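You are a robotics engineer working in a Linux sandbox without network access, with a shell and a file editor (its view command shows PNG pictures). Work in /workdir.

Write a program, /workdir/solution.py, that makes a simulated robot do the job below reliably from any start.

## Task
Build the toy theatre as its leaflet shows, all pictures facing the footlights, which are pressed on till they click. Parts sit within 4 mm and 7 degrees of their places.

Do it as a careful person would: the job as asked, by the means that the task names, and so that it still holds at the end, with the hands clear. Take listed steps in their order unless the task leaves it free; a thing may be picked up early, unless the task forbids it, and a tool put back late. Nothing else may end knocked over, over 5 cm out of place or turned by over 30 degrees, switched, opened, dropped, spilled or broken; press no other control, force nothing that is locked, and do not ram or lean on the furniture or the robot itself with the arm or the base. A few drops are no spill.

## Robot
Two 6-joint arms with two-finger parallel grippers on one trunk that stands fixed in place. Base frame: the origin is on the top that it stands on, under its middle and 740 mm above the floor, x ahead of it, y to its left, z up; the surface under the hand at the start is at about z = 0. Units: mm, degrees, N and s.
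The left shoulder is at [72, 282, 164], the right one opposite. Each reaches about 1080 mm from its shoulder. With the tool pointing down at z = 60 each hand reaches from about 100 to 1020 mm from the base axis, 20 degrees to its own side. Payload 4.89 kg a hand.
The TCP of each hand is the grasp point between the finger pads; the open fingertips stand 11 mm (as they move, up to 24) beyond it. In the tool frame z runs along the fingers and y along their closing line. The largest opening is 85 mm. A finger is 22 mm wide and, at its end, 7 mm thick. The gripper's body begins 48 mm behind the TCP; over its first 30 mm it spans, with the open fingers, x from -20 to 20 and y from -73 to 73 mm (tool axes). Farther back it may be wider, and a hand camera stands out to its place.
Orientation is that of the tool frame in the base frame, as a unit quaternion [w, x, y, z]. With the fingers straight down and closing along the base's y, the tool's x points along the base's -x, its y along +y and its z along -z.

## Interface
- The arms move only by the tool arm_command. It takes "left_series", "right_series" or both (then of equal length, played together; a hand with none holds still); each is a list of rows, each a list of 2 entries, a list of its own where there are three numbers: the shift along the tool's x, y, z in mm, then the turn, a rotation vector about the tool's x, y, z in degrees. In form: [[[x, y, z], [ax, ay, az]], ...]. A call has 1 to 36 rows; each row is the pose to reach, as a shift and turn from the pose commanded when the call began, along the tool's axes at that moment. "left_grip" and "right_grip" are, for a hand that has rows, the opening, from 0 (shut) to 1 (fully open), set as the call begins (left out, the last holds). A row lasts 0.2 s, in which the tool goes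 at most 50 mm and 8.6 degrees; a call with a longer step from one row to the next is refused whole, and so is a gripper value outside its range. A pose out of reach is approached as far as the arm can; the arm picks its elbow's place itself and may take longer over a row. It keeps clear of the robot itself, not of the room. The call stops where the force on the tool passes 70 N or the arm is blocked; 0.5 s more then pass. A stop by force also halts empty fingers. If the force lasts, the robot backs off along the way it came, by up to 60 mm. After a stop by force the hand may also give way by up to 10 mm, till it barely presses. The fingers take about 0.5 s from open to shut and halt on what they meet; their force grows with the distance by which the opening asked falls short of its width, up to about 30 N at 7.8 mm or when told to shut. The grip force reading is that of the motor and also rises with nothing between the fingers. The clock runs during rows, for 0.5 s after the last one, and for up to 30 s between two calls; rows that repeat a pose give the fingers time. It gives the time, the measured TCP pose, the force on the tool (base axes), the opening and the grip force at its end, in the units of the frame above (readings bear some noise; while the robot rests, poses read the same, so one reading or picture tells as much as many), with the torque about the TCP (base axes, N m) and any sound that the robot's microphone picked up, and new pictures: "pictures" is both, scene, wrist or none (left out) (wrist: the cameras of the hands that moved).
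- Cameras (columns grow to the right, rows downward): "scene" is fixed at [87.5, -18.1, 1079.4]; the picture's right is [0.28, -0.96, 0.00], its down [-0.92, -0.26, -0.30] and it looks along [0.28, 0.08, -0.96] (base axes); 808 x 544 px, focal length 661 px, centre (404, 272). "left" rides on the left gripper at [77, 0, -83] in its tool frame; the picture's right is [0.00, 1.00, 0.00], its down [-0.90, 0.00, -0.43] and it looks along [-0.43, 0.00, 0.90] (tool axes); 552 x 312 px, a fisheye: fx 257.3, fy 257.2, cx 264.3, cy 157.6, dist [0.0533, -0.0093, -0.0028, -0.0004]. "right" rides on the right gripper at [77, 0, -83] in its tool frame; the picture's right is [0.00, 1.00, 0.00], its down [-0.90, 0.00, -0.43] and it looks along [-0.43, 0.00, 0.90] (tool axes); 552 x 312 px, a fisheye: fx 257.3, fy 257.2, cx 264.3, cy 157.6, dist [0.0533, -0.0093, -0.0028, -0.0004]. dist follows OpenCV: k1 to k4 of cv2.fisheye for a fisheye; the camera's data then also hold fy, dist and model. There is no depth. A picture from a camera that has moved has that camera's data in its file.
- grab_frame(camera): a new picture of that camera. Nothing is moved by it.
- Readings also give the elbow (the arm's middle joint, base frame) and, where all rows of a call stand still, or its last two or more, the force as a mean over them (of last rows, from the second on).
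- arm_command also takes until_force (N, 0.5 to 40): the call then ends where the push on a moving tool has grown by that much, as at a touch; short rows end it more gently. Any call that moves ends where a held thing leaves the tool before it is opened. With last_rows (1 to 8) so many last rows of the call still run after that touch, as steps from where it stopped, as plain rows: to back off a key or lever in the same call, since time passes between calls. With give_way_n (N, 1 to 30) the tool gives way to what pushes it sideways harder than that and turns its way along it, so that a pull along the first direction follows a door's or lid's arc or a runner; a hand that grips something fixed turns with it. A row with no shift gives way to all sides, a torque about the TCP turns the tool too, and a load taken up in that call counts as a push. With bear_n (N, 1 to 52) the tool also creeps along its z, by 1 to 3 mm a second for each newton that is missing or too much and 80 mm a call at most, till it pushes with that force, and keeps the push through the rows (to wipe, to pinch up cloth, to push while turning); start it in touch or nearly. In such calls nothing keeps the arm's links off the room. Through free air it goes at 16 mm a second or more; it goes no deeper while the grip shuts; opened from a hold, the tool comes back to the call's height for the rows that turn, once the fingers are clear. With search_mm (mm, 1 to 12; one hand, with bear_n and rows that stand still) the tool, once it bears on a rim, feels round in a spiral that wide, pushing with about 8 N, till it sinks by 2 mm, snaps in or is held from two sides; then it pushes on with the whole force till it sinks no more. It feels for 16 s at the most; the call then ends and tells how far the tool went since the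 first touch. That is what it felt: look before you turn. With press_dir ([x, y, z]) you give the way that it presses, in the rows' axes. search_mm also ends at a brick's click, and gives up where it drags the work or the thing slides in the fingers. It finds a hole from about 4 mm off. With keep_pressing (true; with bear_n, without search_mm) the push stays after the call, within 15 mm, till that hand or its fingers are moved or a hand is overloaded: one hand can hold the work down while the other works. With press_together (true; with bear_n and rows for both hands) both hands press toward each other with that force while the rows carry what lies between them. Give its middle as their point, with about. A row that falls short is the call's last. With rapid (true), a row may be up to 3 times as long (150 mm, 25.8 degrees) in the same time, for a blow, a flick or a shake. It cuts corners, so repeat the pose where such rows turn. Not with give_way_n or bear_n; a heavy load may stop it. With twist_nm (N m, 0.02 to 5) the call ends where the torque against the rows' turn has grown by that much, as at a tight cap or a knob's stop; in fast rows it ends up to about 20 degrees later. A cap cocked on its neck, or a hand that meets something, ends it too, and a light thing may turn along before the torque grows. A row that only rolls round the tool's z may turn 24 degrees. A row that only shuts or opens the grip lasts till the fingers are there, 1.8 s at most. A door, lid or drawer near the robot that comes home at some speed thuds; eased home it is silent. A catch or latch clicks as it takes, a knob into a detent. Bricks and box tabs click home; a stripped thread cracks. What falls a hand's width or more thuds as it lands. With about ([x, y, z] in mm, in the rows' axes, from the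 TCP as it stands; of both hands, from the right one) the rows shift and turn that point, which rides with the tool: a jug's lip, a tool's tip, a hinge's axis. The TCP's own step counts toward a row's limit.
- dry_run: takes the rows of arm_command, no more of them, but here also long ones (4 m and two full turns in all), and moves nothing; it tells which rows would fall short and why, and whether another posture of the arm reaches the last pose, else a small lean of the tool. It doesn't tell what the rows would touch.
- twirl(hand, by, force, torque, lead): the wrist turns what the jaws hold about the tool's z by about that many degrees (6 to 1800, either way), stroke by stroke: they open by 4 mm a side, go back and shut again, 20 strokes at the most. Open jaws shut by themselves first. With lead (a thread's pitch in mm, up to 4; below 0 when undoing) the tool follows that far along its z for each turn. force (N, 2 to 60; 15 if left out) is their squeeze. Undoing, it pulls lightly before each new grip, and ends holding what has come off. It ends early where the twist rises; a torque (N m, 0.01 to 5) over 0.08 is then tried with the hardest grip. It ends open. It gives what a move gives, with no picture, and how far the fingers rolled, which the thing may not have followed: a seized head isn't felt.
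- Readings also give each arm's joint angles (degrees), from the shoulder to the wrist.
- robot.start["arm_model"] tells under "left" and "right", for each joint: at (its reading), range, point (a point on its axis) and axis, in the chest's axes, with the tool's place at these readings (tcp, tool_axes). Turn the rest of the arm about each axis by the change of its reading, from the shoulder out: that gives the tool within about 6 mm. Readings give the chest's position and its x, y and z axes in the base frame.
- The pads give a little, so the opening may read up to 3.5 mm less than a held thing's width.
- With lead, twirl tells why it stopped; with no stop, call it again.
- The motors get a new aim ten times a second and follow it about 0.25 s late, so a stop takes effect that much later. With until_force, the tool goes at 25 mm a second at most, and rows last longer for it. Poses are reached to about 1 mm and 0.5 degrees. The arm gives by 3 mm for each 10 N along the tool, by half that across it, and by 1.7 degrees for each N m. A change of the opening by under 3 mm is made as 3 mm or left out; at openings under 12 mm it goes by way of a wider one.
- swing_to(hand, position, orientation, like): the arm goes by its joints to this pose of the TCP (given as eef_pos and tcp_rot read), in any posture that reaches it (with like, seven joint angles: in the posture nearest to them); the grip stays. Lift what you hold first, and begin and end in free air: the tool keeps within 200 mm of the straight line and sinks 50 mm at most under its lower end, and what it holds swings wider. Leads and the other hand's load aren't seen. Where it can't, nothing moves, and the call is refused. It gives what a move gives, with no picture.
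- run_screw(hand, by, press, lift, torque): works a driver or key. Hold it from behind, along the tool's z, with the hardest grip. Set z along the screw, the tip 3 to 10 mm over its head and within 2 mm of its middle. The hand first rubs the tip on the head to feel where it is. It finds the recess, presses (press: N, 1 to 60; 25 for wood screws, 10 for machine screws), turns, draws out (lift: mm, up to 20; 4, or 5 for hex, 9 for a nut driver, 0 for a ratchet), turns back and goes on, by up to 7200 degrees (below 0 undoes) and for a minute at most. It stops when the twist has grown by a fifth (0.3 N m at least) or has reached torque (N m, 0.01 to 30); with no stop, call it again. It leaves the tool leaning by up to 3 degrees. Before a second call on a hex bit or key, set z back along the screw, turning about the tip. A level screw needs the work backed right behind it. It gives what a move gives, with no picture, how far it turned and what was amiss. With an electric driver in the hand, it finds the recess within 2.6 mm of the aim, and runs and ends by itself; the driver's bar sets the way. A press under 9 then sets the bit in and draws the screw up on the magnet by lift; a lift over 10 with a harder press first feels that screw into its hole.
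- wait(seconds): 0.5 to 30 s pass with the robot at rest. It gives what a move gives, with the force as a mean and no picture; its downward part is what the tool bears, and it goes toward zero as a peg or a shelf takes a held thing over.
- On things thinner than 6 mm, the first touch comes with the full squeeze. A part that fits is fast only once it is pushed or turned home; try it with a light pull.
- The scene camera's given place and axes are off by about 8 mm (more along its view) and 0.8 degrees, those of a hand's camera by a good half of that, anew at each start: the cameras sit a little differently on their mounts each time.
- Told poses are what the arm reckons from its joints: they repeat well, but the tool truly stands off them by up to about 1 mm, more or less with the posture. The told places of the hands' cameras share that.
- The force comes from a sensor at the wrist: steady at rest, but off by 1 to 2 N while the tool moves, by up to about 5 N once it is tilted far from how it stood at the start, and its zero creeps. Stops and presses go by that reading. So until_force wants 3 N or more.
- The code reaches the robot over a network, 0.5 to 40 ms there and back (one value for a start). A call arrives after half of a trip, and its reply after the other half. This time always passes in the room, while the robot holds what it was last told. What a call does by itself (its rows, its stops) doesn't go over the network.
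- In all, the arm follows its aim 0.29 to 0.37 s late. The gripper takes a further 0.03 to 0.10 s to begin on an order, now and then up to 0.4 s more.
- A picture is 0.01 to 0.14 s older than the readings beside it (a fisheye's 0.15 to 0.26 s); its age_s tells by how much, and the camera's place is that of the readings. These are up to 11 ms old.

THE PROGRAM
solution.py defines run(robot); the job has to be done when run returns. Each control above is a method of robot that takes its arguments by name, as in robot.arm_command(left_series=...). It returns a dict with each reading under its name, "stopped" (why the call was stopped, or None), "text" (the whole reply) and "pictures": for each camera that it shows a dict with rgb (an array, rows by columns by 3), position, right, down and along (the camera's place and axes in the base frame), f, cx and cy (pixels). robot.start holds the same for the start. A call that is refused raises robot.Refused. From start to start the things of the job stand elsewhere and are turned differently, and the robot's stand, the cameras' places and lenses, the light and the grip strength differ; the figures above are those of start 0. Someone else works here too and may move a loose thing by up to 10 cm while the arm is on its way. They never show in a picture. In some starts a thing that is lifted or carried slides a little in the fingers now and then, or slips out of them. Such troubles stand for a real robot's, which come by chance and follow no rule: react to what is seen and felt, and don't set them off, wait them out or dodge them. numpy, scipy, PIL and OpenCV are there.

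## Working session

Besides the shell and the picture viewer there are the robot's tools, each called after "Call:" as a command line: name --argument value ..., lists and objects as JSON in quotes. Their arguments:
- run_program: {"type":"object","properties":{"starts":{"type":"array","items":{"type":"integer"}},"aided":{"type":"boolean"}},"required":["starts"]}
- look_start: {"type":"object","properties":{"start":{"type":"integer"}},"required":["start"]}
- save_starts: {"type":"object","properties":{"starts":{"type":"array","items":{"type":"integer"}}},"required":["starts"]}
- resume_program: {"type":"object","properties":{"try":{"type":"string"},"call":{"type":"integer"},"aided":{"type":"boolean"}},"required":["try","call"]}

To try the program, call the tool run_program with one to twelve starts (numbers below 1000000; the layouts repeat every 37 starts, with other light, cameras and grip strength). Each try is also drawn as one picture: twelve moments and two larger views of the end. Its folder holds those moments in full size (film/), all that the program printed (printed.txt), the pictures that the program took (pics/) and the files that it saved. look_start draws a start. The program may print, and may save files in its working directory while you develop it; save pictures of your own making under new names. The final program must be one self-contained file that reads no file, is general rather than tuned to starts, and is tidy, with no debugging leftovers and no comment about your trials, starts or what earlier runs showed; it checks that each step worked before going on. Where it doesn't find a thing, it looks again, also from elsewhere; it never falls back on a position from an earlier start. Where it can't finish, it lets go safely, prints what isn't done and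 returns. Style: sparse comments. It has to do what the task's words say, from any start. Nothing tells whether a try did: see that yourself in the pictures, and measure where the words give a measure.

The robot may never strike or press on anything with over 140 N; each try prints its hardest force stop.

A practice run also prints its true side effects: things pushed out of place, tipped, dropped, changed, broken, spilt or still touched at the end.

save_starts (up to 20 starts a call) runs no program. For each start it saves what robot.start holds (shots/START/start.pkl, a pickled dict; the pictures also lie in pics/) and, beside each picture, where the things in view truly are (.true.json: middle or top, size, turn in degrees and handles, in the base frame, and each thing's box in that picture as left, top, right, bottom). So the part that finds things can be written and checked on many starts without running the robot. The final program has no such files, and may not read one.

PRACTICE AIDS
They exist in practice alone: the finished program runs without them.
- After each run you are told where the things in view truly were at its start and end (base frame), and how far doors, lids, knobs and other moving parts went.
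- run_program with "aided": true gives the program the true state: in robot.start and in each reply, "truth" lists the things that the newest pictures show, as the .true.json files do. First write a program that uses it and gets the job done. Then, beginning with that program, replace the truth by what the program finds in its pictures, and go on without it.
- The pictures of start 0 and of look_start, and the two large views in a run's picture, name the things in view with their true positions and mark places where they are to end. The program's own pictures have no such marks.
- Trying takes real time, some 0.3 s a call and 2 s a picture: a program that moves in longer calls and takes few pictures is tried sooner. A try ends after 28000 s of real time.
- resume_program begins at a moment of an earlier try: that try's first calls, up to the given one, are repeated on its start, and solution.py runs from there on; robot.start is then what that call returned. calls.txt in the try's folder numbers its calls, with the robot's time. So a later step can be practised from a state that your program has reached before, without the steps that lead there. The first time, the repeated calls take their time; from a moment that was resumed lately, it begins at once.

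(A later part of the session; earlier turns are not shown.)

```bash
cd /workdir && cat src/a_geom.py src/b_arm.py src/c_fit.py
```

```text
import copy
import functools
import itertools
import math

import cv2
import numpy as np
from scipy import ndimage
from scipy.optimize import least_squares
from scipy.spatial.transform import Rotation

# ---------------------------------------------------------------- geometry
# Poses are 4x4 matrices, lengths mm, angles degrees.

X, Y, Z = np.eye(3)


def pose(R=None, p=(0, 0, 0)):
    T = np.eye(4)
    if R is not None:
        T[:3, :3] = R
    T[:3, 3] = p
    return T


def shift(x, y=None, z=None):
    return pose(None, x if y is None else (x, y, z))


def turn(axis, angle):
    x, y, z = axis
    K = np.array([[0, -z, y], [z, 0, -x], [-y, x, 0]], float)
    a = math.radians(angle)
    return pose(np.eye(3) + math.sin(a) * K + (1 - math.cos(a)) * K @ K)


def twist(v):
    """Pose from three shifts and a rotation vector."""
    a = math.sqrt(v[3] ** 2 + v[4] ** 2 + v[5] ** 2)
    T = turn(np.asarray(v[3:6]) / a, a) if a > 1e-12 else np.eye(4)
    T[:3, 3] = v[:3]
    return T


def untwist(T):
    return np.r_[T[:3, 3], Rotation.from_matrix(T[:3, :3]).as_rotvec(degrees=True)]


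def flat(x, y, yaw, z=0.0):
    return shift(x, y, z) @ turn(Z, yaw)


def inv(T):
    return pose(T[:3, :3].T, -T[:3, :3].T @ T[:3, 3])


def apply(T, P):
    return np.asarray(P, float) @ T[:3, :3].T + T[:3, 3]


def yaw_of(T):
    return math.degrees(math.atan2(T[1, 0], T[0, 0]))


def wrap(a):
    return (a + 180) % 360 - 180


def norm(v):
    return float(np.linalg.norm(v))


def unit(v):
    return np.asarray(v, float) / (np.linalg.norm(v, axis=-1, keepdims=True) + 1e-12)


def angle(u, v):
    return math.degrees(math.acos(np.clip(unit(u) @ unit(v), -1, 1)))


DOWN = turn(Y, 180)


def down(p, yaw=0.0, lean=0.0):
    """Tool pose with the fingers down; a positive lean lifts the camera's side."""
    return shift(p) @ turn(Z, yaw) @ DOWN @ turn(Y, lean)


class View:
    """One picture with its camera; the camera's corrections `mount` and `cast` are shared by all its pictures."""

    def __init__(self, picture, mount, cast, blockers=()):
        self.rgb = np.asarray(picture["rgb"], np.float32)
        self.h, self.w = self.rgb.shape[:2]
        U, _, Vt = np.linalg.svd(np.column_stack([picture[k] for k in ("right", "down", "along")]))
        self.told = pose(U @ Vt, picture["position"])
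        self.f = np.array([picture["f"], picture.get("fy", picture["f"])], float)
        self.c = np.array([picture["cx"], picture["cy"]], float) - 0.5
        self.dist = np.array(picture["dist"], float) if picture.get("model") == "fisheye" else None
        self.mount, self.cast, self.blockers = mount, cast, list(blockers)

    @property
    def T(self):
        return self.told @ twist(self.mount)

    def bend(self, th):
        k, t2 = self.dist, th * th
        return th * (1 + t2 * (k[0] + t2 * (k[1] + t2 * (k[2] + t2 * k[3]))))

    def project(self, P, T=None):
        T = self.T if T is None else T
        Q = (np.asarray(P, float) - T[:3, 3]) @ T[:3, :3]
        if self.dist is None:
            return Q[..., :2] / np.maximum(Q[..., 2:], 1e-3) * self.f + self.c
        r = np.hypot(Q[..., 0], Q[..., 1]) + 1e-9
        th = np.minimum(np.arctan2(r, Q[..., 2]), 1.5)
        return Q[..., :2] * (self.bend(th) / r)[..., None] * self.f + self.c

    def rays(self, uv):
        m = (np.asarray(uv, float) - self.c) / self.f
        r = np.linalg.norm(m, axis=-1) + 1e-9
        if self.dist is None:
            th = np.arctan(r)
        else:
            grid = np.linspace(0, 1.5, 600)
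            th = np.interp(r, self.bend(grid), grid)
        d = np.concatenate([m * (np.sin(th) / r)[..., None], np.cos(th)[..., None]], -1)
        return d @ self.T[:3, :3].T

    def on_level(self, uv, z):
        d, o = self.rays(uv), self.T[:3, 3]
        return o + d * ((z - o[2]) / np.minimum(d[..., 2], -1e-3))[..., None]

    def sample(self, uv, image=None):
        uv = np.asarray(uv, np.float32)
        grid = uv if uv.ndim == 3 else uv.reshape(1, -1, 2)
        image = self.rgb if image is None else image
        out = cv2.remap(image, np.ascontiguousarray(grid), None, cv2.INTER_LINEAR, borderMode=cv2.BORDER_REPLICATE)
        return out.reshape(uv.shape[:-1] + image.shape[2:])

    def colours(self, P=None):
        """Redness and blueness against the desk's colour, and the log of the blue light; at these points, or all over."""
        image = cv2.GaussianBlur(self.rgb, (0, 0), 0.6)
        light = np.log((image if P is None else self.sample(self.project(P), image)) + 3)
        return light[..., 0] - light[..., 1] - self.cast[0], light[..., 2] - light[..., 1] - self.cast[1], light[..., 2]


# ---------------------------------------------------------------- arms

MIRROR = np.diag([1.0, -1.0, 1.0, 1.0])
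SHOULDER_Z, UPPER, FORE, ASIDE, WRIST, TOOL = 164.0, 425.0, 392.0, 134.0, 100.0, 242.0
RADII = np.array([66.0, 62, 52, 58, 42, 44, 44, 42])
PLAY = np.array([0.6, 0.6, 0.7, 0.35, 0.35, 0.35])


class Blocked(Exception):
    """A step cannot go on as planned."""


class Missing(Blocked):
    """A search of the whole desk has shown no such part."""


class Lost(Blocked):
    """The held part has left the fingers."""

    def __init__(self, hand):
        super().__init__(f"it has slipped out of the {hand.name} hand")
        self.where = hand.T[:3, 3]


class Hand:
    """One arm: its readings, its kinematics and its basic moves."""

    def __init__(self, rig, name):
        self.rig, self.name = rig, name
        model = rig.last["arm_model"][name]
        self.flip = MIRROR if name == "left" else np.eye(4)
        self.base = np.array([*model["point"][0][:2], 0.0])
        self.limits = np.delete(np.array(model["range"], float), 2, 0) + [3, -3]
        self.mount, self.cast = np.zeros(6), np.array([-0.03, -0.04])
        self.aim = self.T
        self.unloaded = np.zeros(3)
        self.load, self.held = [], np.eye(4)

    def reading(self, key):
        return self.rig.last[f"{self.name}_{key}"]

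    @property
    def T(self):
        w, x, y, z = self.reading("tcp_rot")
        return pose(Rotation.from_quat([x, y, z, w]).as_matrix(), self.reading("eef_pos"))

    @property
    def q(self):
        return np.delete(np.array(self.reading("joint angles"), float), 2)

    @property
    def width(self):
        return float(self.reading("width"))

    @property
    def force(self):
        return np.array(self.rig.last.get(f"{self.name}_mean force", self.reading("wrist_force")), float)

    def frames(self, q):
        """Tool pose and the capsules (ends, radius) of the links."""
        a, b, c, d, e, f = np.radians(q)
        u, v = np.array([math.cos(a), math.sin(a), 0]), np.array([-math.sin(a), math.cos(a), 0])
        foot = apply(self.flip, self.base)
        top = foot + SHOULDER_Z * Z
        elbow = top + UPPER * (math.sin(b) * u + math.cos(b) * Z)
        wrist = elbow + FORE * (math.sin(b + c) * u + math.cos(b + c) * Z)
        phi = b + c - d
        w, n = math.cos(phi) * u - math.sin(phi) * Z, -math.sin(phi) * u - math.cos(phi) * Z
        z = n * math.sin(e) + v * math.cos(e)
        x = -w * math.cos(f) + np.cross(z, -w) * math.sin(f)
        knuckle = wrist + ASIDE * v
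        centre = knuckle + WRIST * w
        T = pose(np.column_stack([x, np.cross(z, x), z]), centre + TOOL * z)
        ends = np.array([[foot, top + 20 * Z], [top + 38 * v, top + 158 * v], [top + 138 * v, elbow + 138 * v],
                         [elbow + 27 * v, elbow + 147 * v], [elbow + 7 * v, wrist + 7 * v],
                         [wrist - 13 * v, wrist + 127 * v], [knuckle - 20 * w, centre], [centre - 20 * z, centre + 100 * z]])
        return self.flip @ T @ self.flip, apply(self.flip, ends)

    def fk(self, q):
        return self.frames(q)[0]

    def ik(self, T):
        """Joint angles with the elbow up and the wrist ahead of the forearm, or None."""
        T = self.flip @ T @ self.flip
        x, z = T[:3, 0], T[:3, 2]
        W = T[:3, 3] - TOOL * z - apply(self.flip, self.base) - SHOULDER_Z * Z
        r = math.hypot(W[0], W[1])
        if r < ASIDE + 8:
            return None
        a = math.atan2(W[1], W[0]) - math.asin(ASIDE / r)
        u, v = np.array([math.cos(a), math.sin(a), 0]), np.array([-math.sin(a), math.cos(a), 0])
        e = math.acos(np.clip(z @ v, -1, 1))
        phi = math.atan2(-z @ u, -z[2])
        w = math.cos(phi) * u - math.sin(phi) * Z
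        s, h = (W - WRIST * w) @ u, (W - WRIST * w)[2]
        k = (s * s + h * h - UPPER ** 2 - FORE ** 2) / (2 * UPPER * FORE)
        if not -1 < k < 0.985 or math.sin(e) < 0.25:
            return None
        c = math.acos(k)
        b = math.atan2(s, h) - math.atan2(FORE * math.sin(c), UPPER + FORE * k)
        q = np.degrees([a, b, c, b + c - phi, e, math.atan2(x @ np.cross(z, -w), -x @ w)])
        return q if np.all((q > self.limits[:, 0]) & (q < self.limits[:, 1])) else None

    def aside(self, T, up, out, ahead=0.0, wide=0.0):
        """The pose raised, moved away from the shoulder, moved ahead, and moved to this arm's side."""
        return shift(out * unit((T[:3, 3] - self.base) * (1, 1, 0)) + (ahead, wide * np.sign(self.base[1]), up)) @ T

    def play(self, poses, grip=None, look=False, rest=0, **options):
        """Go through the poses, one row each; `grip` is an opening in mm. Returns why it stopped, if it did."""
        poses = list(poses) + [poses[-1]] * (rest + 2 * look)
        if grip is not None:
            options[f"{self.name}_grip"] = float(np.clip(grip / 85, 0, 1))
        stopped = None
        while poses and not stopped:
            start, rows = self.aim, []
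            for T in poses[:36]:
                step = untwist(inv(start) @ T)
                if rows and norm(step[3:]) > 165:
                    break
                rows.append([step[:3].round(3).tolist(), step[3:].round(3).tolist()])
            way, poses = [start] + poses[:len(rows)], poses[len(rows):]
            if look and not poses:
                options["pictures"] = "wrist"
            stopped = self.rig.call("arm_command", **{f"{self.name}_series": rows}, **options)["stopped"]
            self.track(way, stopped, "bear_n" in options)
            if self.load and (self.width < 1.2 or "left the tool" in (stopped or "")):
                self.load = []
                raise Lost(self)
        return stopped

    def track(self, way, stopped, crept):
        """Keep count of the commanded pose, from which the next rows are reckoned."""
        T = self.T
        self.aim = way[-1]
        if stopped and "row's line" in stopped:
            self.aim = min((B for A, C in zip(way, way[1:]) for B in between(A, C, 0.2)),
                           key=lambda B: norm(B[:3, 3] - T[:3, 3]))
        off = untwist(inv(self.aim) @ T)
        if crept or (stopped and "row's line" not in stopped) or norm(off[:3]) > 6:
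            self.aim = T
        elif norm(self.force - self.unloaded) < 2.5:
            slack = np.clip(off, -PLAY, PLAY)
            self.aim = self.aim @ twist(off - 0.85 * slack)

    def line(self, goal, step=40.0, **options):
        return self.play(between(self.aim, goal, step), **options)

    def reach(self, goal, step=20.0, **options):
        """A straight move in free air, made good if it ends off the goal."""
        for _ in range(3):
            stopped = self.line(goal, step, **options)
            if stopped or np.all(np.abs(untwist(inv(goal) @ self.T)) < 1.2 * PLAY):
                break
        return stopped

    def grip(self, width):
        self.play([self.aim], grip=width, rest=3)

    def view(self):
        picture = self.rig.last.get("pictures", {}).get(self.name)
        if picture is None:
            picture = self.rig.call("grab_frame", camera=self.name)["pictures"][self.name]
        return View(picture, self.mount, self.cast, self.bulk(False) + self.rig.other(self).bulk())

    def bulk(self, camera=True):
        """The arm and its load as boxes that block a view."""
        out = moved(self.T, gripper_boxes(self.width, camera) + self.load)
        for (a, b), r in zip(self.frames(self.q)[1], RADII):
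            z = unit(b - a)
            x = unit(np.cross(z, (0.3, 0.9, 0.1)))
            out.append((pose(np.column_stack([x, np.cross(z, x), z]), (a + b) / 2), np.array([r, r, norm(b - a) / 2 + 10])))
        return out


def between(A, B, step=40.0):
    """Poses on the straight way from A to B, without A."""
    d = untwist(inv(A) @ B)
    n = max(1, math.ceil(max(norm(d[:3]) / step, norm(d[3:]) / min(7.5, step))))
    return [A @ twist(d * i / n) for i in range(1, n + 1)]


class Rig:
    """The robot with its latest readings."""

    def __init__(self, robot):
        self.robot, self.last, self.snaps = robot, dict(robot.start), 0
        self.left, self.right = Hand(self, "left"), Hand(self, "right")

    def call(self, name, **arguments):
        reply = getattr(self.robot, name)(**arguments)
        if name == "grab_frame":
            self.last["pictures"] = {**self.last.get("pictures", {}), **reply["pictures"]}
        elif name != "dry_run":
            self.last = {"arm_model": self.last["arm_model"], **reply}
            self.snaps += any("heard" in line and ("snap" in line or "click" in line) for line in reply["text"].splitlines())
        return reply

    def other(self, hand):
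        return self.right if hand is self.left else self.left


# ---------------------------------------------------------------- boxes and edges

def box(lo, hi, T=None):
    """A box as its middle's pose and its half sizes."""
    lo, hi = np.array(lo, float), np.array(hi, float)
    middle = shift((lo + hi) / 2)
    return (middle if T is None else T @ middle), np.abs(hi - lo) / 2


def moved(T, boxes):
    return [(T @ B, half) for B, half in boxes]


def hidden(origin, P, boxes, grow=0.0):
    """Which points have one of the boxes between them and the origin."""
    out = np.zeros(len(P), bool)
    for B, half in boxes:
        o = (origin - B[:3, 3]) @ B[:3, :3]
        d = (P - origin) @ B[:3, :3]
        d[np.abs(d) < 1e-9] = 1e-9
        a, b = (-half - grow - o) / d, (half + grow - o) / d
        near, far = np.minimum(a, b).max(1), np.maximum(a, b).min(1)
        out |= (near < far) & (near > 0) & (near < 1)
    return out


def distance(P, boxes):
    """Signed distance of each point from the nearest box."""
    out = np.full(len(P), 1e4)
    for B, half in boxes:
        d = np.abs((P - B[:3, 3]) @ B[:3, :3]) - half
        out = np.minimum(out, np.linalg.norm(np.maximum(d, 0), axis=1) + np.minimum(d.max(1), 0))
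    return out


def tip_z(width):
    """How far the fingertips stand beyond the TCP."""
    return math.sqrt(57.5 ** 2 - (width / 2 - 5.7) ** 2) - 33.0


def gripper_boxes(width, camera=True):
    t, w = tip_z(width), width / 2
    out = [box((-38, -38, -142), (38, 38, -78)), box((-20, -62, -90), (20, 62, -55))]
    for s in (1, -1):
        out += [box((-11, s * w, t - 38), (11, s * (w + 7.5), t)),
                box((-9, s * w, t - 38), (9, s * (w + 12), t - 8)),
                box((-20, s * (w + 1), t - 62), (20, s * (w + 15), t - 38)),
                box((-14, s * (w + 1), t - 62), (14, s * (w + 32), t - 42)),
                box((-20, s * 4, -70), (20, s * (w + 28), t - 56))]
    if camera:
        out.append(box((30, -24, -122), (104, 24, -68)))
    return out


def edges(corners, spacing=2.5, closed=True, margin=1.2, sign=0):
    """Rows of point, tangent and sign along a polygon; sign 1 says that the right-hand side is the darker."""
    corners = np.asarray(corners, float)
    rows = []
    for a, b in zip(corners, np.roll(corners, -1, 0) if closed else corners[1:]):
        length = norm(b - a)
        if length > 2 * margin:
            n = max(1, round((length - 2 * margin) / spacing))
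            s = margin + (np.arange(n) + 0.5) * (length - 2 * margin) / n
            rows += [np.r_[a + k * (b - a) / length, (b - a) / length, sign] for k in s]
    return np.array(rows)


def carried(T, rows):
    return np.column_stack([apply(T, rows[:, :3]), rows[:, 3:6] @ T[:3, :3].T, rows[:, 6]])


def rectangle(x, y, dx, dy, z):
    return [(x - dx, y - dy, z), (x + dx, y - dy, z), (x + dx, y + dy, z), (x - dx, y + dy, z)]


def in_picture(view, uv, border=3):
    return ((uv[:, 0] > border) & (uv[:, 0] < view.w - 1 - border) & (uv[:, 1] > border) & (uv[:, 1] < view.h - 1 - border)
            & (np.linalg.norm((uv - view.c) / view.f, axis=1) < 1.0))


def seen(view, P, blockers=(), grow=1.5):
    """Which points the picture shows."""
    origin = view.T[:3, 3]
    return in_picture(view, view.project(P)) & ~hidden(origin, P, view.blockers, 2.5) & ~hidden(origin, P, blockers, grow)


def trace(view, camera, T, rows, reach):
    """The picture's edge nearest to each model edge: its pixel, its normal and its strength."""
    P = apply(T, rows[:, :3])
    uv = view.project(P, camera)
    along = unit(view.project(P + 0.5 * rows[:, 3:6] @ T[:3, :3].T, camera) - uv)
    normal = np.column_stack([-along[:, 1], along[:, 0]])
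    s = np.arange(-reach - 1.5, reach + 1.51, 0.5)
    grid = uv[:, None] + s[None, :, None] * normal[:, None]
    profile = sum(view.sample(grid + k * along[:, None]) for k in (-1.0, 0.0, 1.0)) / 3
    change = profile[:, 3:] - profile[:, :-3]
    s = (s[3:] + s[:-3]) / 2
    level = profile.mean((1, 2))[:, None] + 25
    signed = -change.mean(2) * rows[:, 6:7] * math.sqrt(3)
    power = np.where(rows[:, 6:7] == 0, np.linalg.norm(change, axis=2), signed) / level
    mid = power[:, 1:-1]
    peak = (mid >= power[:, :-2]) & (mid >= power[:, 2:]) & (mid > 0)
    score = np.where(peak, np.minimum(mid, 0.6) * np.exp(-0.5 * (s[1:-1] / (0.7 * reach)) ** 2), -1)
    k, i = score.argmax(1) + 1, np.arange(len(uv))
    a, b, c = power[i, k - 1], power[i, k], power[i, k + 1]
    offset = s[k] + 0.5 * np.clip(0.5 * (a - c) / np.minimum(a - 2 * b + c, -1e-9), -1, 1)
    return uv + offset[:, None] * normal, normal, np.where(score.max(1) > 0, b, 0.0)


def fit_edges(scene, sigma, reaches=(8, 4, 2.5, 2), x=None):
    """Fit the parameters of scene(x) -> [(view, camera pose, thing's pose, edge rows)].

    Returns them with the share of edge points that the pictures confirm."""
    sigma = np.asarray(sigma, float)
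    x = np.zeros(len(sigma)) if x is None else np.array(x, float)
    share = 0.0
    for reach in reaches:
        found = [trace(*item, reach) if len(item[3]) else None for item in scene(x)]
        if all(f is None for f in found):
            break
        strength = np.concatenate([f[2] for f in found if f is not None])
        weight = np.clip((strength - 0.04) / 0.15, 0, 1)

        def misses(x):
            return np.concatenate([((view.project(apply(T, rows[:, :3]), camera) - f[0]) * f[1]).sum(1)
                                   for (view, camera, T, rows), f in zip(scene(x), found) if f is not None])

        for _ in range(3):
            r = misses(x)
            J = np.column_stack([(misses(x + d) - r) / 0.01 for d in 0.01 * np.eye(len(x))])
            w = weight / (1 + (r / (0.2 * reach)) ** 2) ** 1.5 / 0.6 ** 2
            x = x - np.linalg.solve(J.T @ (J * w[:, None]) + np.diag(sigma ** -2), J.T @ (w * r) + x / sigma ** 2)
        share = float(np.mean((np.abs(misses(x)) < 1.0) & (strength > 0.07)))
    return x, share
```

```bash
cd /workdir && cat src/d_kit.py src/f_see.py src/g_find.py
```

```text
# ---------------------------------------------------------------- the kit
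# Each thing's own axes: x to the back, y to the left, z up; pictures face -x. A part's origin is under its foot.

DECK, BOARD, BLOCK, TAB, SEAT = 20.0, 9.0, 23.0, 14.0, 7.0
STUDS = [(-80, 40), (-80, -40)]
SOCKETS = [(-78, 98), (-78, -98)]
STUD, PILLAR_TOP, PEG_TOP, BEAM = 7.0, 118.0, 136.0, 8.0


class Flat:
    """A panel or figure: its outline (y, z) above the tab, its slots, and the height at which the fingertips take it."""

    def __init__(self, name, rack, stored, slot, tab, grasp, outline):
        self.name, self.rack, self.stored, self.slot, self.tab, self.grasp = name, rack, stored, slot, tab, grasp
        self.outline = np.array(outline, float)
        lo, hi = self.outline.min(0), self.outline.max(0)
        self.height = hi[1]
        self.boxes = [box((-1.5, lo[0], TAB), (1.5, hi[0], hi[1])), box((-1.5, -tab, 0), (1.5, tab, TAB))]

    def rows(self, view, T):
        """Edges of the face that is turned to the camera."""
        x = math.copysign(1.5, apply(inv(T), view.T[:3, 3])[0])
        tab = [(self.tab, TAB), (self.tab, 0), (-self.tab, 0), (-self.tab, TAB)]
        return np.vstack([edges([(x, y, z) for y, z in self.outline], 2.0),
                          edges([(x, y, z) for y, z in tab], 2.0, closed=False)])


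def skyline(heights):
    return [(-84, TAB), (84, TAB)] + list(zip(np.linspace(84, -84, len(heights)), heights))


FLATS = {part.name: part for part in [
    Flat("waves", "panels", (-105, -60), (-52, 0), 50, 16.5, skyline([30, 36] * 5 + [30])),
    Flat("houses", "panels", (-35, -60), (14, 0), 50, 22, skyline([50, 62, 50, 64, 50, 62, 50, 64, 50, 62, 50])),
    Flat("hills", "panels", (35, -60), (58, 0), 50, 42, skyline([78, 86, 88, 80, 74, 76, 86, 90, 84])),
    Flat("sky", "panels", (105, -60), (80, 0), 50, 78, skyline([106, 111.3, 115, 117.3, 118, 117.3, 115, 111.3, 106])),
    Flat("whale", "figures", (25, 80), (-30, -26), 11, 18,
         [(-16, 14), (22, 14), (27, 30), (24, 44), (14, 50), (0, 48), (-12, 42), (-13, 54), (-26, 56)]),
    Flat("boat", "figures", (25, -20), (-30, 40), 11, 25, [(-14, 14), (14, 14), (25, 38), (0, 70), (-25, 38)]),
    Flat("lighthouse", "figures", (95, 40), (-8, -64), 11, 54, [(-15, 14), (15, 14), (8, 88), (0, 98), (-8, 88)]),
    Flat("clock tower", "figures", (95, 110), (36, 5), 11, 62, [(-12, 14), (12, 14), (12, 84), (0, 102), (-12, 84)]),
    Flat("fir tree", "figures", (95, -30), (36, 60), 11, 58,
         [(-12, 14), (12, 14), (4, 26), (4, 49), (18, 49), (0, 100), (-18, 49), (-4, 49), (-4, 26)])]}


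def rings(profile, count=28):
    a = np.linspace(0, 2 * np.pi, count, endpoint=False)
    return np.array([(r * c, r * s, z) for r, z in profile for c, s in zip(np.cos(a), np.sin(a))])


def corners(lo, hi):
    return np.array(list(itertools.product(*zip(lo, hi))), float)


class Solid:
    """A part made of convex pieces, known by its outline and its marks; the pads bear on it at the heights `waist`."""

    def __init__(self, name, pieces, waist=(), marks=()):
        self.name, self.pieces, self.waist, self.marks = name, pieces, waist, list(marks)
        self.boxes = [box(piece.min(0), piece.max(0)) for piece in pieces]
        self.points = np.vstack(pieces)
        self.height = self.points[:, 2].max()

    def hulls(self, view, T):
        shown = [view.project(apply(T, piece)).astype(np.float32) for piece in self.pieces]
        order = [cv2.convexHull(uv, returnPoints=False).ravel() for uv in shown]
        return [(piece[k], uv[k]) for piece, uv, k in zip(self.pieces, shown, order)]

    def rows(self, view, T):
        hulls, out = self.hulls(view, T), list(self.marks)
        for i, (P, _) in enumerate(hulls):
            rows = edges(P, 1.5, margin=0.1)
            for j, (_, other) in enumerate(hulls):
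                if j != i and len(rows):
                    rows = rows[[cv2.pointPolygonTest(other, (float(u), float(v)), True) < -0.7
                                 for u, v in view.project(apply(T, rows[:, :3]))]]
            out.append(rows.reshape(-1, 7))
        return np.vstack(out)


FOOTLIGHT = Solid("footlight", [rings([(8, 0), (8, 9), (6.9, 13.6), (3.7, 17)])], (2.5, 4.5, 6.5, 8.5))
FINIAL = Solid("finial", [rings([(7.9, 0), (7.9, 12), (5.8, 15)]), rings([(5.8, 15), (8.4, 21.3), (6.5, 26), (1, 31)])], (6, 10, 21, 21))
PILLAR = Solid("pillar", [corners((-6, -6, 0), (6, 6, TAB)), corners((-8.7, -8.7, TAB), (8.7, 8.7, PILLAR_TOP)),
                          rings([(3.8, PILLAR_TOP), (3.8, PEG_TOP - 3), (2.5, PEG_TOP)], 16)])
STORED = {**{name: (part, part.rack, part.stored) for name, part in FLATS.items()},
          "pillar 1": (PILLAR, "figures", (25, -115)), "pillar 2": (PILLAR, "figures", (95, -115))}
CREST = [(78.5, BEAM), (78.5, 21), (41, 35), (0, 42), (-41, 35), (-78.5, 21), (-78.5, BEAM)]
HEADER = Solid("header", [corners((-11, -110, 0), (11, 110, BEAM)),
                          np.array([(x, y, z) for x in (-2, 2) for y, z in CREST], float)],
               marks=[edges(rings([(4.5, BEAM)], 16) + y * Y, 1.5, margin=0.1) for _, y in SOCKETS])
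PARTS = {**{name: part for name, (part, _, _) in STORED.items()}, "header": HEADER}

HOLES = ([(*part.slot, 1.8, part.tab + 0.5) for part in FLATS.values()] + [(*p, 6.3, 6.3) for p in SOCKETS])
STAGE_ROWS = np.vstack([edges(rectangle(*hole, DECK), 3.0, sign=-1) for hole in HOLES]
                       + [edges(rectangle(0, 0, 98, 112, DECK), 4.0)])
STAGE_BOXES = [box((-98, -112, 0), (98, 112, DECK))] + [box((x - 3, y - 3, DECK), (x + 3, y + 3, DECK + 8)) for x, y in STUDS]
RACK_HOLES = {name: edges(rectangle(*place, *((6.3, 6.3) if part is PILLAR else (1.8, part.tab + 0.5)), BLOCK), 2.0, sign=-1)
              for name, (part, _, place) in STORED.items()}
BLOCKS = {"panels": (0, -60, 119, 64), "figures": (60, 0, 49, 137)}
RACK_BOXES = {name: [box((-140, -160, 0), (140, 160, BOARD)), box((x - dx, y - dy, BOARD), (x + dx, y + dy, BLOCK))]
              for name, (x, y, dx, dy) in BLOCKS.items()}


# ---------------------------------------------------------------- measuring

BOARD_ROWS = edges(rectangle(0, 0, 140, 160, BOARD), 4.0, sign=1)


def any_way(*x):
    return twist(x)


def refine(views, T, rows, blockers=(), sigma=(3, 3, 2), reaches=(7, 4, 2.5, 2), move=flat):
    """Fit a thing's pose; `rows` are its edges, or a function of view and pose that gives them."""
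    def shown(view):
        own = rows(view, T) if callable(rows) else rows
        return own[seen(view, apply(T, own[:, :3]), blockers)] if len(own) else own

    visible = [(view, view.T, shown(view)) for view in views]
    if sum(len(own) for _, _, own in visible) < 12:
        return T, 0.0
    x, share = fit_edges(lambda x: [(view, C, T @ move(*x), own) for view, C, own in visible], sigma, reaches)
    return T @ move(*x), share


def bears_out(view, T, rows):
    """The share of the edges that the view confirms, of those along y or of the others, whichever is less."""
    along = np.abs(rows[:, 4]) > 0.9
    return min((refine([view], T, rows[k], sigma=(0.3, 0.3, 0.1), reaches=(2,))[1] for k in (along, ~along) if k.sum() > 15), default=0)


def settle(views, T, rows, blockers=(), **options):
    """Like refine, from a rough pose."""
    best = (T, 0.0)
    for guess in [(0, 0, 0), (0, 0, 4), (0, 0, -4), (8, 0, 0), (-8, 0, 0), (0, 8, 0), (0, -8, 0), (0, 0, 8), (0, 0, -8)]:
        found = refine(views, T @ flat(*guess), rows, blockers, (8, 8, 4), (10, 7, 4, 2.5))[0]
        best = max(best, refine(views, found, rows, blockers, **options), key=lambda fit: fit[1])
        if best[1] > 0.85:
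            break
    return best


def calibrate(views, stage, blockers):
    """Fit a hand camera's mount together with the stage's pose."""
    mount = views[0].mount
    visible = [STAGE_ROWS[seen(view, apply(stage, STAGE_ROWS[:, :3]), blockers)] for view in views]
    x, share = fit_edges(lambda x: [(view, view.told @ twist(x[:6]), stage @ flat(*x[6:]), rows) for view, rows in zip(views, visible)],
                         [5, 5, 5, 0.7, 0.7, 0.7, 5, 5, 2], (14, 10, 7, 4, 2.5, 2, 2), np.r_[mount, 0, 0, 0])
    return x[:6], stage @ flat(*x[6:]), share


# ---------------------------------------------------------------- finding things on the desk

CELL = 2.0
PLAN = np.stack(np.meshgrid(np.arange(-30, 762, CELL), np.arange(-660, 720, CELL), indexing="ij"), -1)
SHADES = {"stage": lambda r, b, _: (r > 0.24) & (r < 0.55) & (b < -0.07) & (r + b > 0.03),
          "board": lambda r, b, _: (r > 0.12) & (r < 0.33) & (b < -0.16) & (b > -0.48) & (r + b < 0.02),
          "desk": lambda r, b, _: (np.abs(r) < 0.04) & (np.abs(b) < 0.045),
          "paper": lambda r, b, light: (r > 0.035) & (r < 0.13) & (b > -0.11) & (light > np.median(light) + 0.1),
          "red": lambda r, b, _: (r > 0.62) & (b > -0.35)}


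def balance(views):
    """Learn a camera's colour cast from the bare desk."""
    P = np.dstack([PLAN, 0 * PLAN[..., 0]])[60:290:4, 130:560:4].reshape(-1, 3)
    tints = np.vstack([np.column_stack(view.colours(P[seen(view, P)])[:2]) for view in views])
    middle = np.zeros(2)
    for width in (0.1, 0.06, 0.04):
        middle = np.median(tints[np.linalg.norm(tints - middle, axis=1) < width], 0)
    views[0].cast += middle


def plan_view(view, z, blockers=(), plan=PLAN):
    """The picture's colours laid over the plan at the height z, and where it shows that height."""
    P = np.dstack([plan, z + 0 * plan[..., 0]])
    few = P[1::3, 1::3]
    shown = seen(view, few.reshape(-1, 3), blockers).reshape(few.shape[:2]) & (np.linalg.norm(few - view.T[:3, 3], axis=2) < 700)
    return view.colours(P), np.kron(shown, np.ones((3, 3), np.float32))


def shade_plan(views, shade, z, blockers=()):
    """From 1 where all pictures show that shade to -1 where none does; 0 where nothing is seen."""
    layers = [plan_view(view, z, blockers) for view in views]
    votes = sum(shown * (2.0 * SHADES[shade](*colours) - 1) for colours, shown in layers)
    return (votes / np.maximum(sum(shown for _, shown in layers), 1)).astype(np.float32)


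def match(plan, inside, around, yaws, ahead=0.0):
    """Best pose of a patch of half sizes `inside` within a rim `around`, and how well it fits (1 at most)."""
    small = cv2.resize(plan, None, fx=0.5, fy=0.5, interpolation=cv2.INTER_AREA)
    n = math.ceil(math.hypot(*around) / (2 * CELL))
    offsets = 2 * CELL * np.stack(np.meshgrid(*[np.arange(-n, n + 1)] * 2, indexing="ij"), -1)
    best = (-1.0, None)
    for yaw in yaws:
        own = offsets @ turn(Z, yaw)[:2, :2]
        core = (np.abs(own) <= inside).all(2)
        rim = (np.abs(own + (ahead, 0)) <= around).all(2) & ~core
        score = cv2.filter2D(small, -1, (core / core.sum() - rim / rim.sum()).astype(np.float32) / 2, borderType=cv2.BORDER_CONSTANT)
        i, j = np.unravel_index(score.argmax(), score.shape)
        if score[i, j] > best[0]:
            best = float(score[i, j]), flat(*PLAN[2 * i, 2 * j] + CELL / 2, yaw)
    return best[::-1]


def blank(plan, T, half):
    """The plan without a patch."""
    own = np.abs((PLAN - T[:2, 3]) @ T[:2, :2])
    return np.where((own < half).all(2), np.float32(-1), plan)


def knob_plan(views, solid, z, blockers=(), plan=PLAN):
    """How much each spot looks like a footlight or a finial, over the pictures that show it."""
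    disc = cv2.getStructuringElement(cv2.MORPH_ELLIPSE, (7, 7)).astype(np.float32)
    total, count = 0.0, 0.0
    for view in views:
        colours, shown = plan_view(view, z, blockers, plan)
        r, b, light = (cv2.filter2D(c.astype(np.float32), -1, disc / disc.sum()) for c in colours)
        if solid is FOOTLIGHT:
            value, fits = light, (r > 0.01) & (r < 0.17) & (b > -0.22) & (b < 0.02)
        else:
            value, fits = -b, (r > 0.1) & (r < 0.45) & (b < -0.38)
        ring = np.array([ndimage.shift(value, 11 * turn(Z, 22.5 * k)[:2, 0], order=0, mode="nearest") for k in range(16)])
        around = np.maximum(np.sort(ring, 0)[-5], np.minimum(ring[:8], ring[8:]).max(0))
        bare = ndimage.uniform_filter(1.0 * sum(SHADES[k](*colours) for k in ("desk", "board", "stage")), 27)
        total = total + shown * fits * np.tanh(np.maximum(value - around, 0) / 0.35) * np.clip(2 * bare, 0.3, 1)
        count = count + shown
    return ndimage.gaussian_filter(total / (count + 0.6), 1.2)


def crease_plan(views, blockers):
    """The share of the pictures that show an edge at each spot, of those that look down on it."""
    total, count = 0.0, 0.0
    for view in views:
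        (_, _, light), shown = plan_view(view, 25, blockers)
        shown = shown * (np.linalg.norm(PLAN - view.T[:2, 3], axis=2) < 0.9 * view.T[2, 3])
        total = total + shown * (np.abs(ndimage.gaussian_filter(light, 1) - ndimage.gaussian_filter(light, 3)) > 0.025)
        count = count + shown
    return total / np.maximum(count, 1)


def peaks(plan, least, most=8):
    top = np.argwhere((plan == ndimage.maximum_filter(plan, 11)) & (plan > least))
    return sorted(map(tuple, top), key=lambda k: -plan[k])[:most]


def floor_at(P, supports):
    """Height of what lies under these points."""
    z = np.zeros(P.shape[:-1])
    for B, half in supports:
        z = np.where((np.abs((P[..., :2] - B[:2, 3]) @ B[:2, :2]) < half[:2]).all(-1), np.maximum(z, B[2, 3] + half[2]), z)
    return z


def stencil(view, solid):
    """The view with a picture that is white where it shows the part's colour."""
    r, b, _ = view.colours()

    def above(value, level, width):
        return np.clip(0.5 + (value - level) / width, 0, 1)

    if solid is FOOTLIGHT:
        white = np.maximum(above(r - b, 0.085, 0.1), above(view.rgb[..., 1], 246, 8)) * above(b - r, -0.33, 0.14) * above(r, 0, 0.04)
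    else:
        white = above(-b, 0.5, 0.25) * above(r, 0.05, 0.1) * above(-r, -0.5, 0.1)
    out = copy.copy(view)
    out.rgb = np.dstack([100 + 60 * white] * 3).astype(np.float32)
    return out


def silhouette(view, solid, T, corner, size):
    mask = np.zeros((size, size), np.uint8)
    for _, uv in solid.hulls(view, T):
        cv2.fillConvexPoly(mask, np.round((uv - corner) * 16).astype(np.int32), 255, cv2.LINE_AA, 4)
    return cv2.GaussianBlur(mask.astype(np.float32) / 255, (0, 0), 0.7) ** 3


def unblocked(view, uv, p, blockers):
    """At which of these pixels nothing known would hide a part that is as far away as this point."""
    P = view.T[:3, 3] + view.rays(uv) * (norm(p - view.T[:3, 3]) - 10)
    return seen(view, P.reshape(-1, 3), blockers).reshape(uv.shape[:2])


def hole_seen(views, T):
    """Above 0 if a footlight's dark hole shows where this pose has it, below 0 if it shows elsewhere or is missing."""
    votes = []
    for view in views:
        C = view.T
        light = cv2.GaussianBlur(np.log(view.rgb[..., 1] + 3), (0, 0), 0.8)
        size = int(9 * view.f[0] / norm(T[:3, 3] - C[:3, 3])) | 1
        pits = cv2.morphologyEx(light, cv2.MORPH_BLACKHAT, cv2.getStructuringElement(cv2.MORPH_ELLIPSE, (size, size)))
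        facing = unit(T[:3, 3] - C[:3, 3]) @ T[:3, 2]
        spot = rings([(1.2, 0 if facing > 0 else FOOTLIGHT.height - 1)], 6)
        dark = min(view.sample(view.project(apply(T, spot)), pits).max() / 0.3, 1)
        if abs(facing) > 0.35:
            votes.append(dark - 0.5 if facing > 0 else min(0, 0.5 - dark))
    return sum(votes) / len(views)


def fit_knob(views, solid, near, supports, blockers, span=30):
    """Pose of a footlight or finial near a point, how well its outline fits, and its lead over a different pose."""
    height, width = views[0].rgb.shape[:2]
    uv = np.stack(np.meshgrid(np.arange(1.0, width, 3), np.arange(1.0, height, 3)), -1)
    stencils = [(stencil(view, solid).rgb[..., 0] - 130) / 30 * cv2.resize(np.float32(unblocked(view, uv, near, blockers)), (width, height))
                for view in views]
    steps = np.arange(-span, span + 1.0)
    grid = np.stack(np.meshgrid(near[0] + steps, near[1] + steps), -1).reshape(-1, 2)
    floors = np.unique(np.vstack([np.column_stack([grid, floor_at(grid + d, supports)])
                                  for d in itertools.product((-3, 3), repeat=2)]), axis=0)
    half = shift(0, 0, solid.height / 2)
    tilts = {0: 1, 88: 16} if solid is FINIAL else {0: 1, 90: 16, 139: 10, 180: 1}
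    guesses = []
    for tilt, count in tilts.items():
        turned = []
        for k in range(count):
            R = turn(Z, 360 * k / count) @ turn(Y, tilt) @ inv(half)
            middles = floors - apply(R, solid.points)[:, 2].min() * Z
            cover = -0.1 * (np.linalg.norm(middles[:, :2] - near[:2], axis=1) / span) ** 2
            for view, white in zip(views, stencils):
                scale = view.f[0] / norm(near - view.T[:3, 3])
                n = int(22 * scale)
                mask = silhouette(view, solid, shift(near) @ R, view.project(near) - n, 2 * n + 1)
                score = cv2.filter2D(white, -1, mask)
                cover = cover + view.sample(view.project(middles), score) / (17 * solid.height * scale ** 2) / len(views)
            turned.append((cover.max(), shift(middles[cover.argmax()]) @ R))
        guesses += sorted(turned, key=lambda guess: -guess[0])[:count // 2 + 1]
    found = []
    for cover, T in guesses:
        for reaches in ((3, 2), (2,)):
            T, _ = refine(views, T, solid.rows, blockers, (2, 2, 0.25, 3, 3), reaches,
                          lambda x, y, z, a, b, T=T: inv(T) @ shift(x, y, z) @ T @ half @ twist([0, 0, 0, a, b, 0]) @ inv(half))
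        fit = agreement(views, solid, T, blockers)
        found.append((fit + 0.5 * cover + (0.3 * hole_seen(views, T) if solid is FOOTLIGHT else 0), fit, T))
    score, fit, T = max(found, key=lambda f: f[0])
    return T, fit, score - max([f[0] for f in found if angle(f[2][:3, 2], T[:3, 2]) > 35], default=0)


def agreement(views, solid, T, blockers):
    """From 0 to 1: how well the pictures bear out the part's outline."""
    scores = [np.zeros(1)]
    for view in views:
        rows = solid.rows(view, T)
        rows = rows[seen(view, apply(T, rows[:, :3]), blockers)] if len(rows) else rows
        if len(rows):
            uv, _, strength = trace(view, view.T, T, rows, 2)
            miss = np.linalg.norm(uv - view.project(apply(T, rows[:, :3])), axis=1)
            scores.append(np.minimum(strength / 0.15, 1) * np.exp(-0.5 * (miss / 0.8) ** 2))
    return float(np.concatenate(scores).mean())


def coverage(views, solid, T, blockers):
    """For each view, how much of the part's silhouette shows its colour, and how much of a ring around that."""
    shares = []
    for view in views:
        middle = apply(T, (0, 0, solid.height / 2))
        scale = view.f[0] / norm(middle - view.T[:3, 3])
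        n = int(30 * scale)
        corner = view.project(middle) - n
        uv = corner + np.stack(np.meshgrid(*[np.arange(2 * n + 1)] * 2), -1)
        outside = ndimage.distance_transform_edt(silhouette(view, solid, T, corner, 2 * n + 1) < 0.3) / scale
        shown = unblocked(view, uv, middle, blockers)
        white = (stencil(view, solid).sample(uv)[..., 0] - 100) / 60
        shares.append([white[k].sum() / max(k.sum(), 30) for k in (shown & (outside == 0), shown & (outside > 2.5) & (outside < 10))])
    return np.array(shares).T
```

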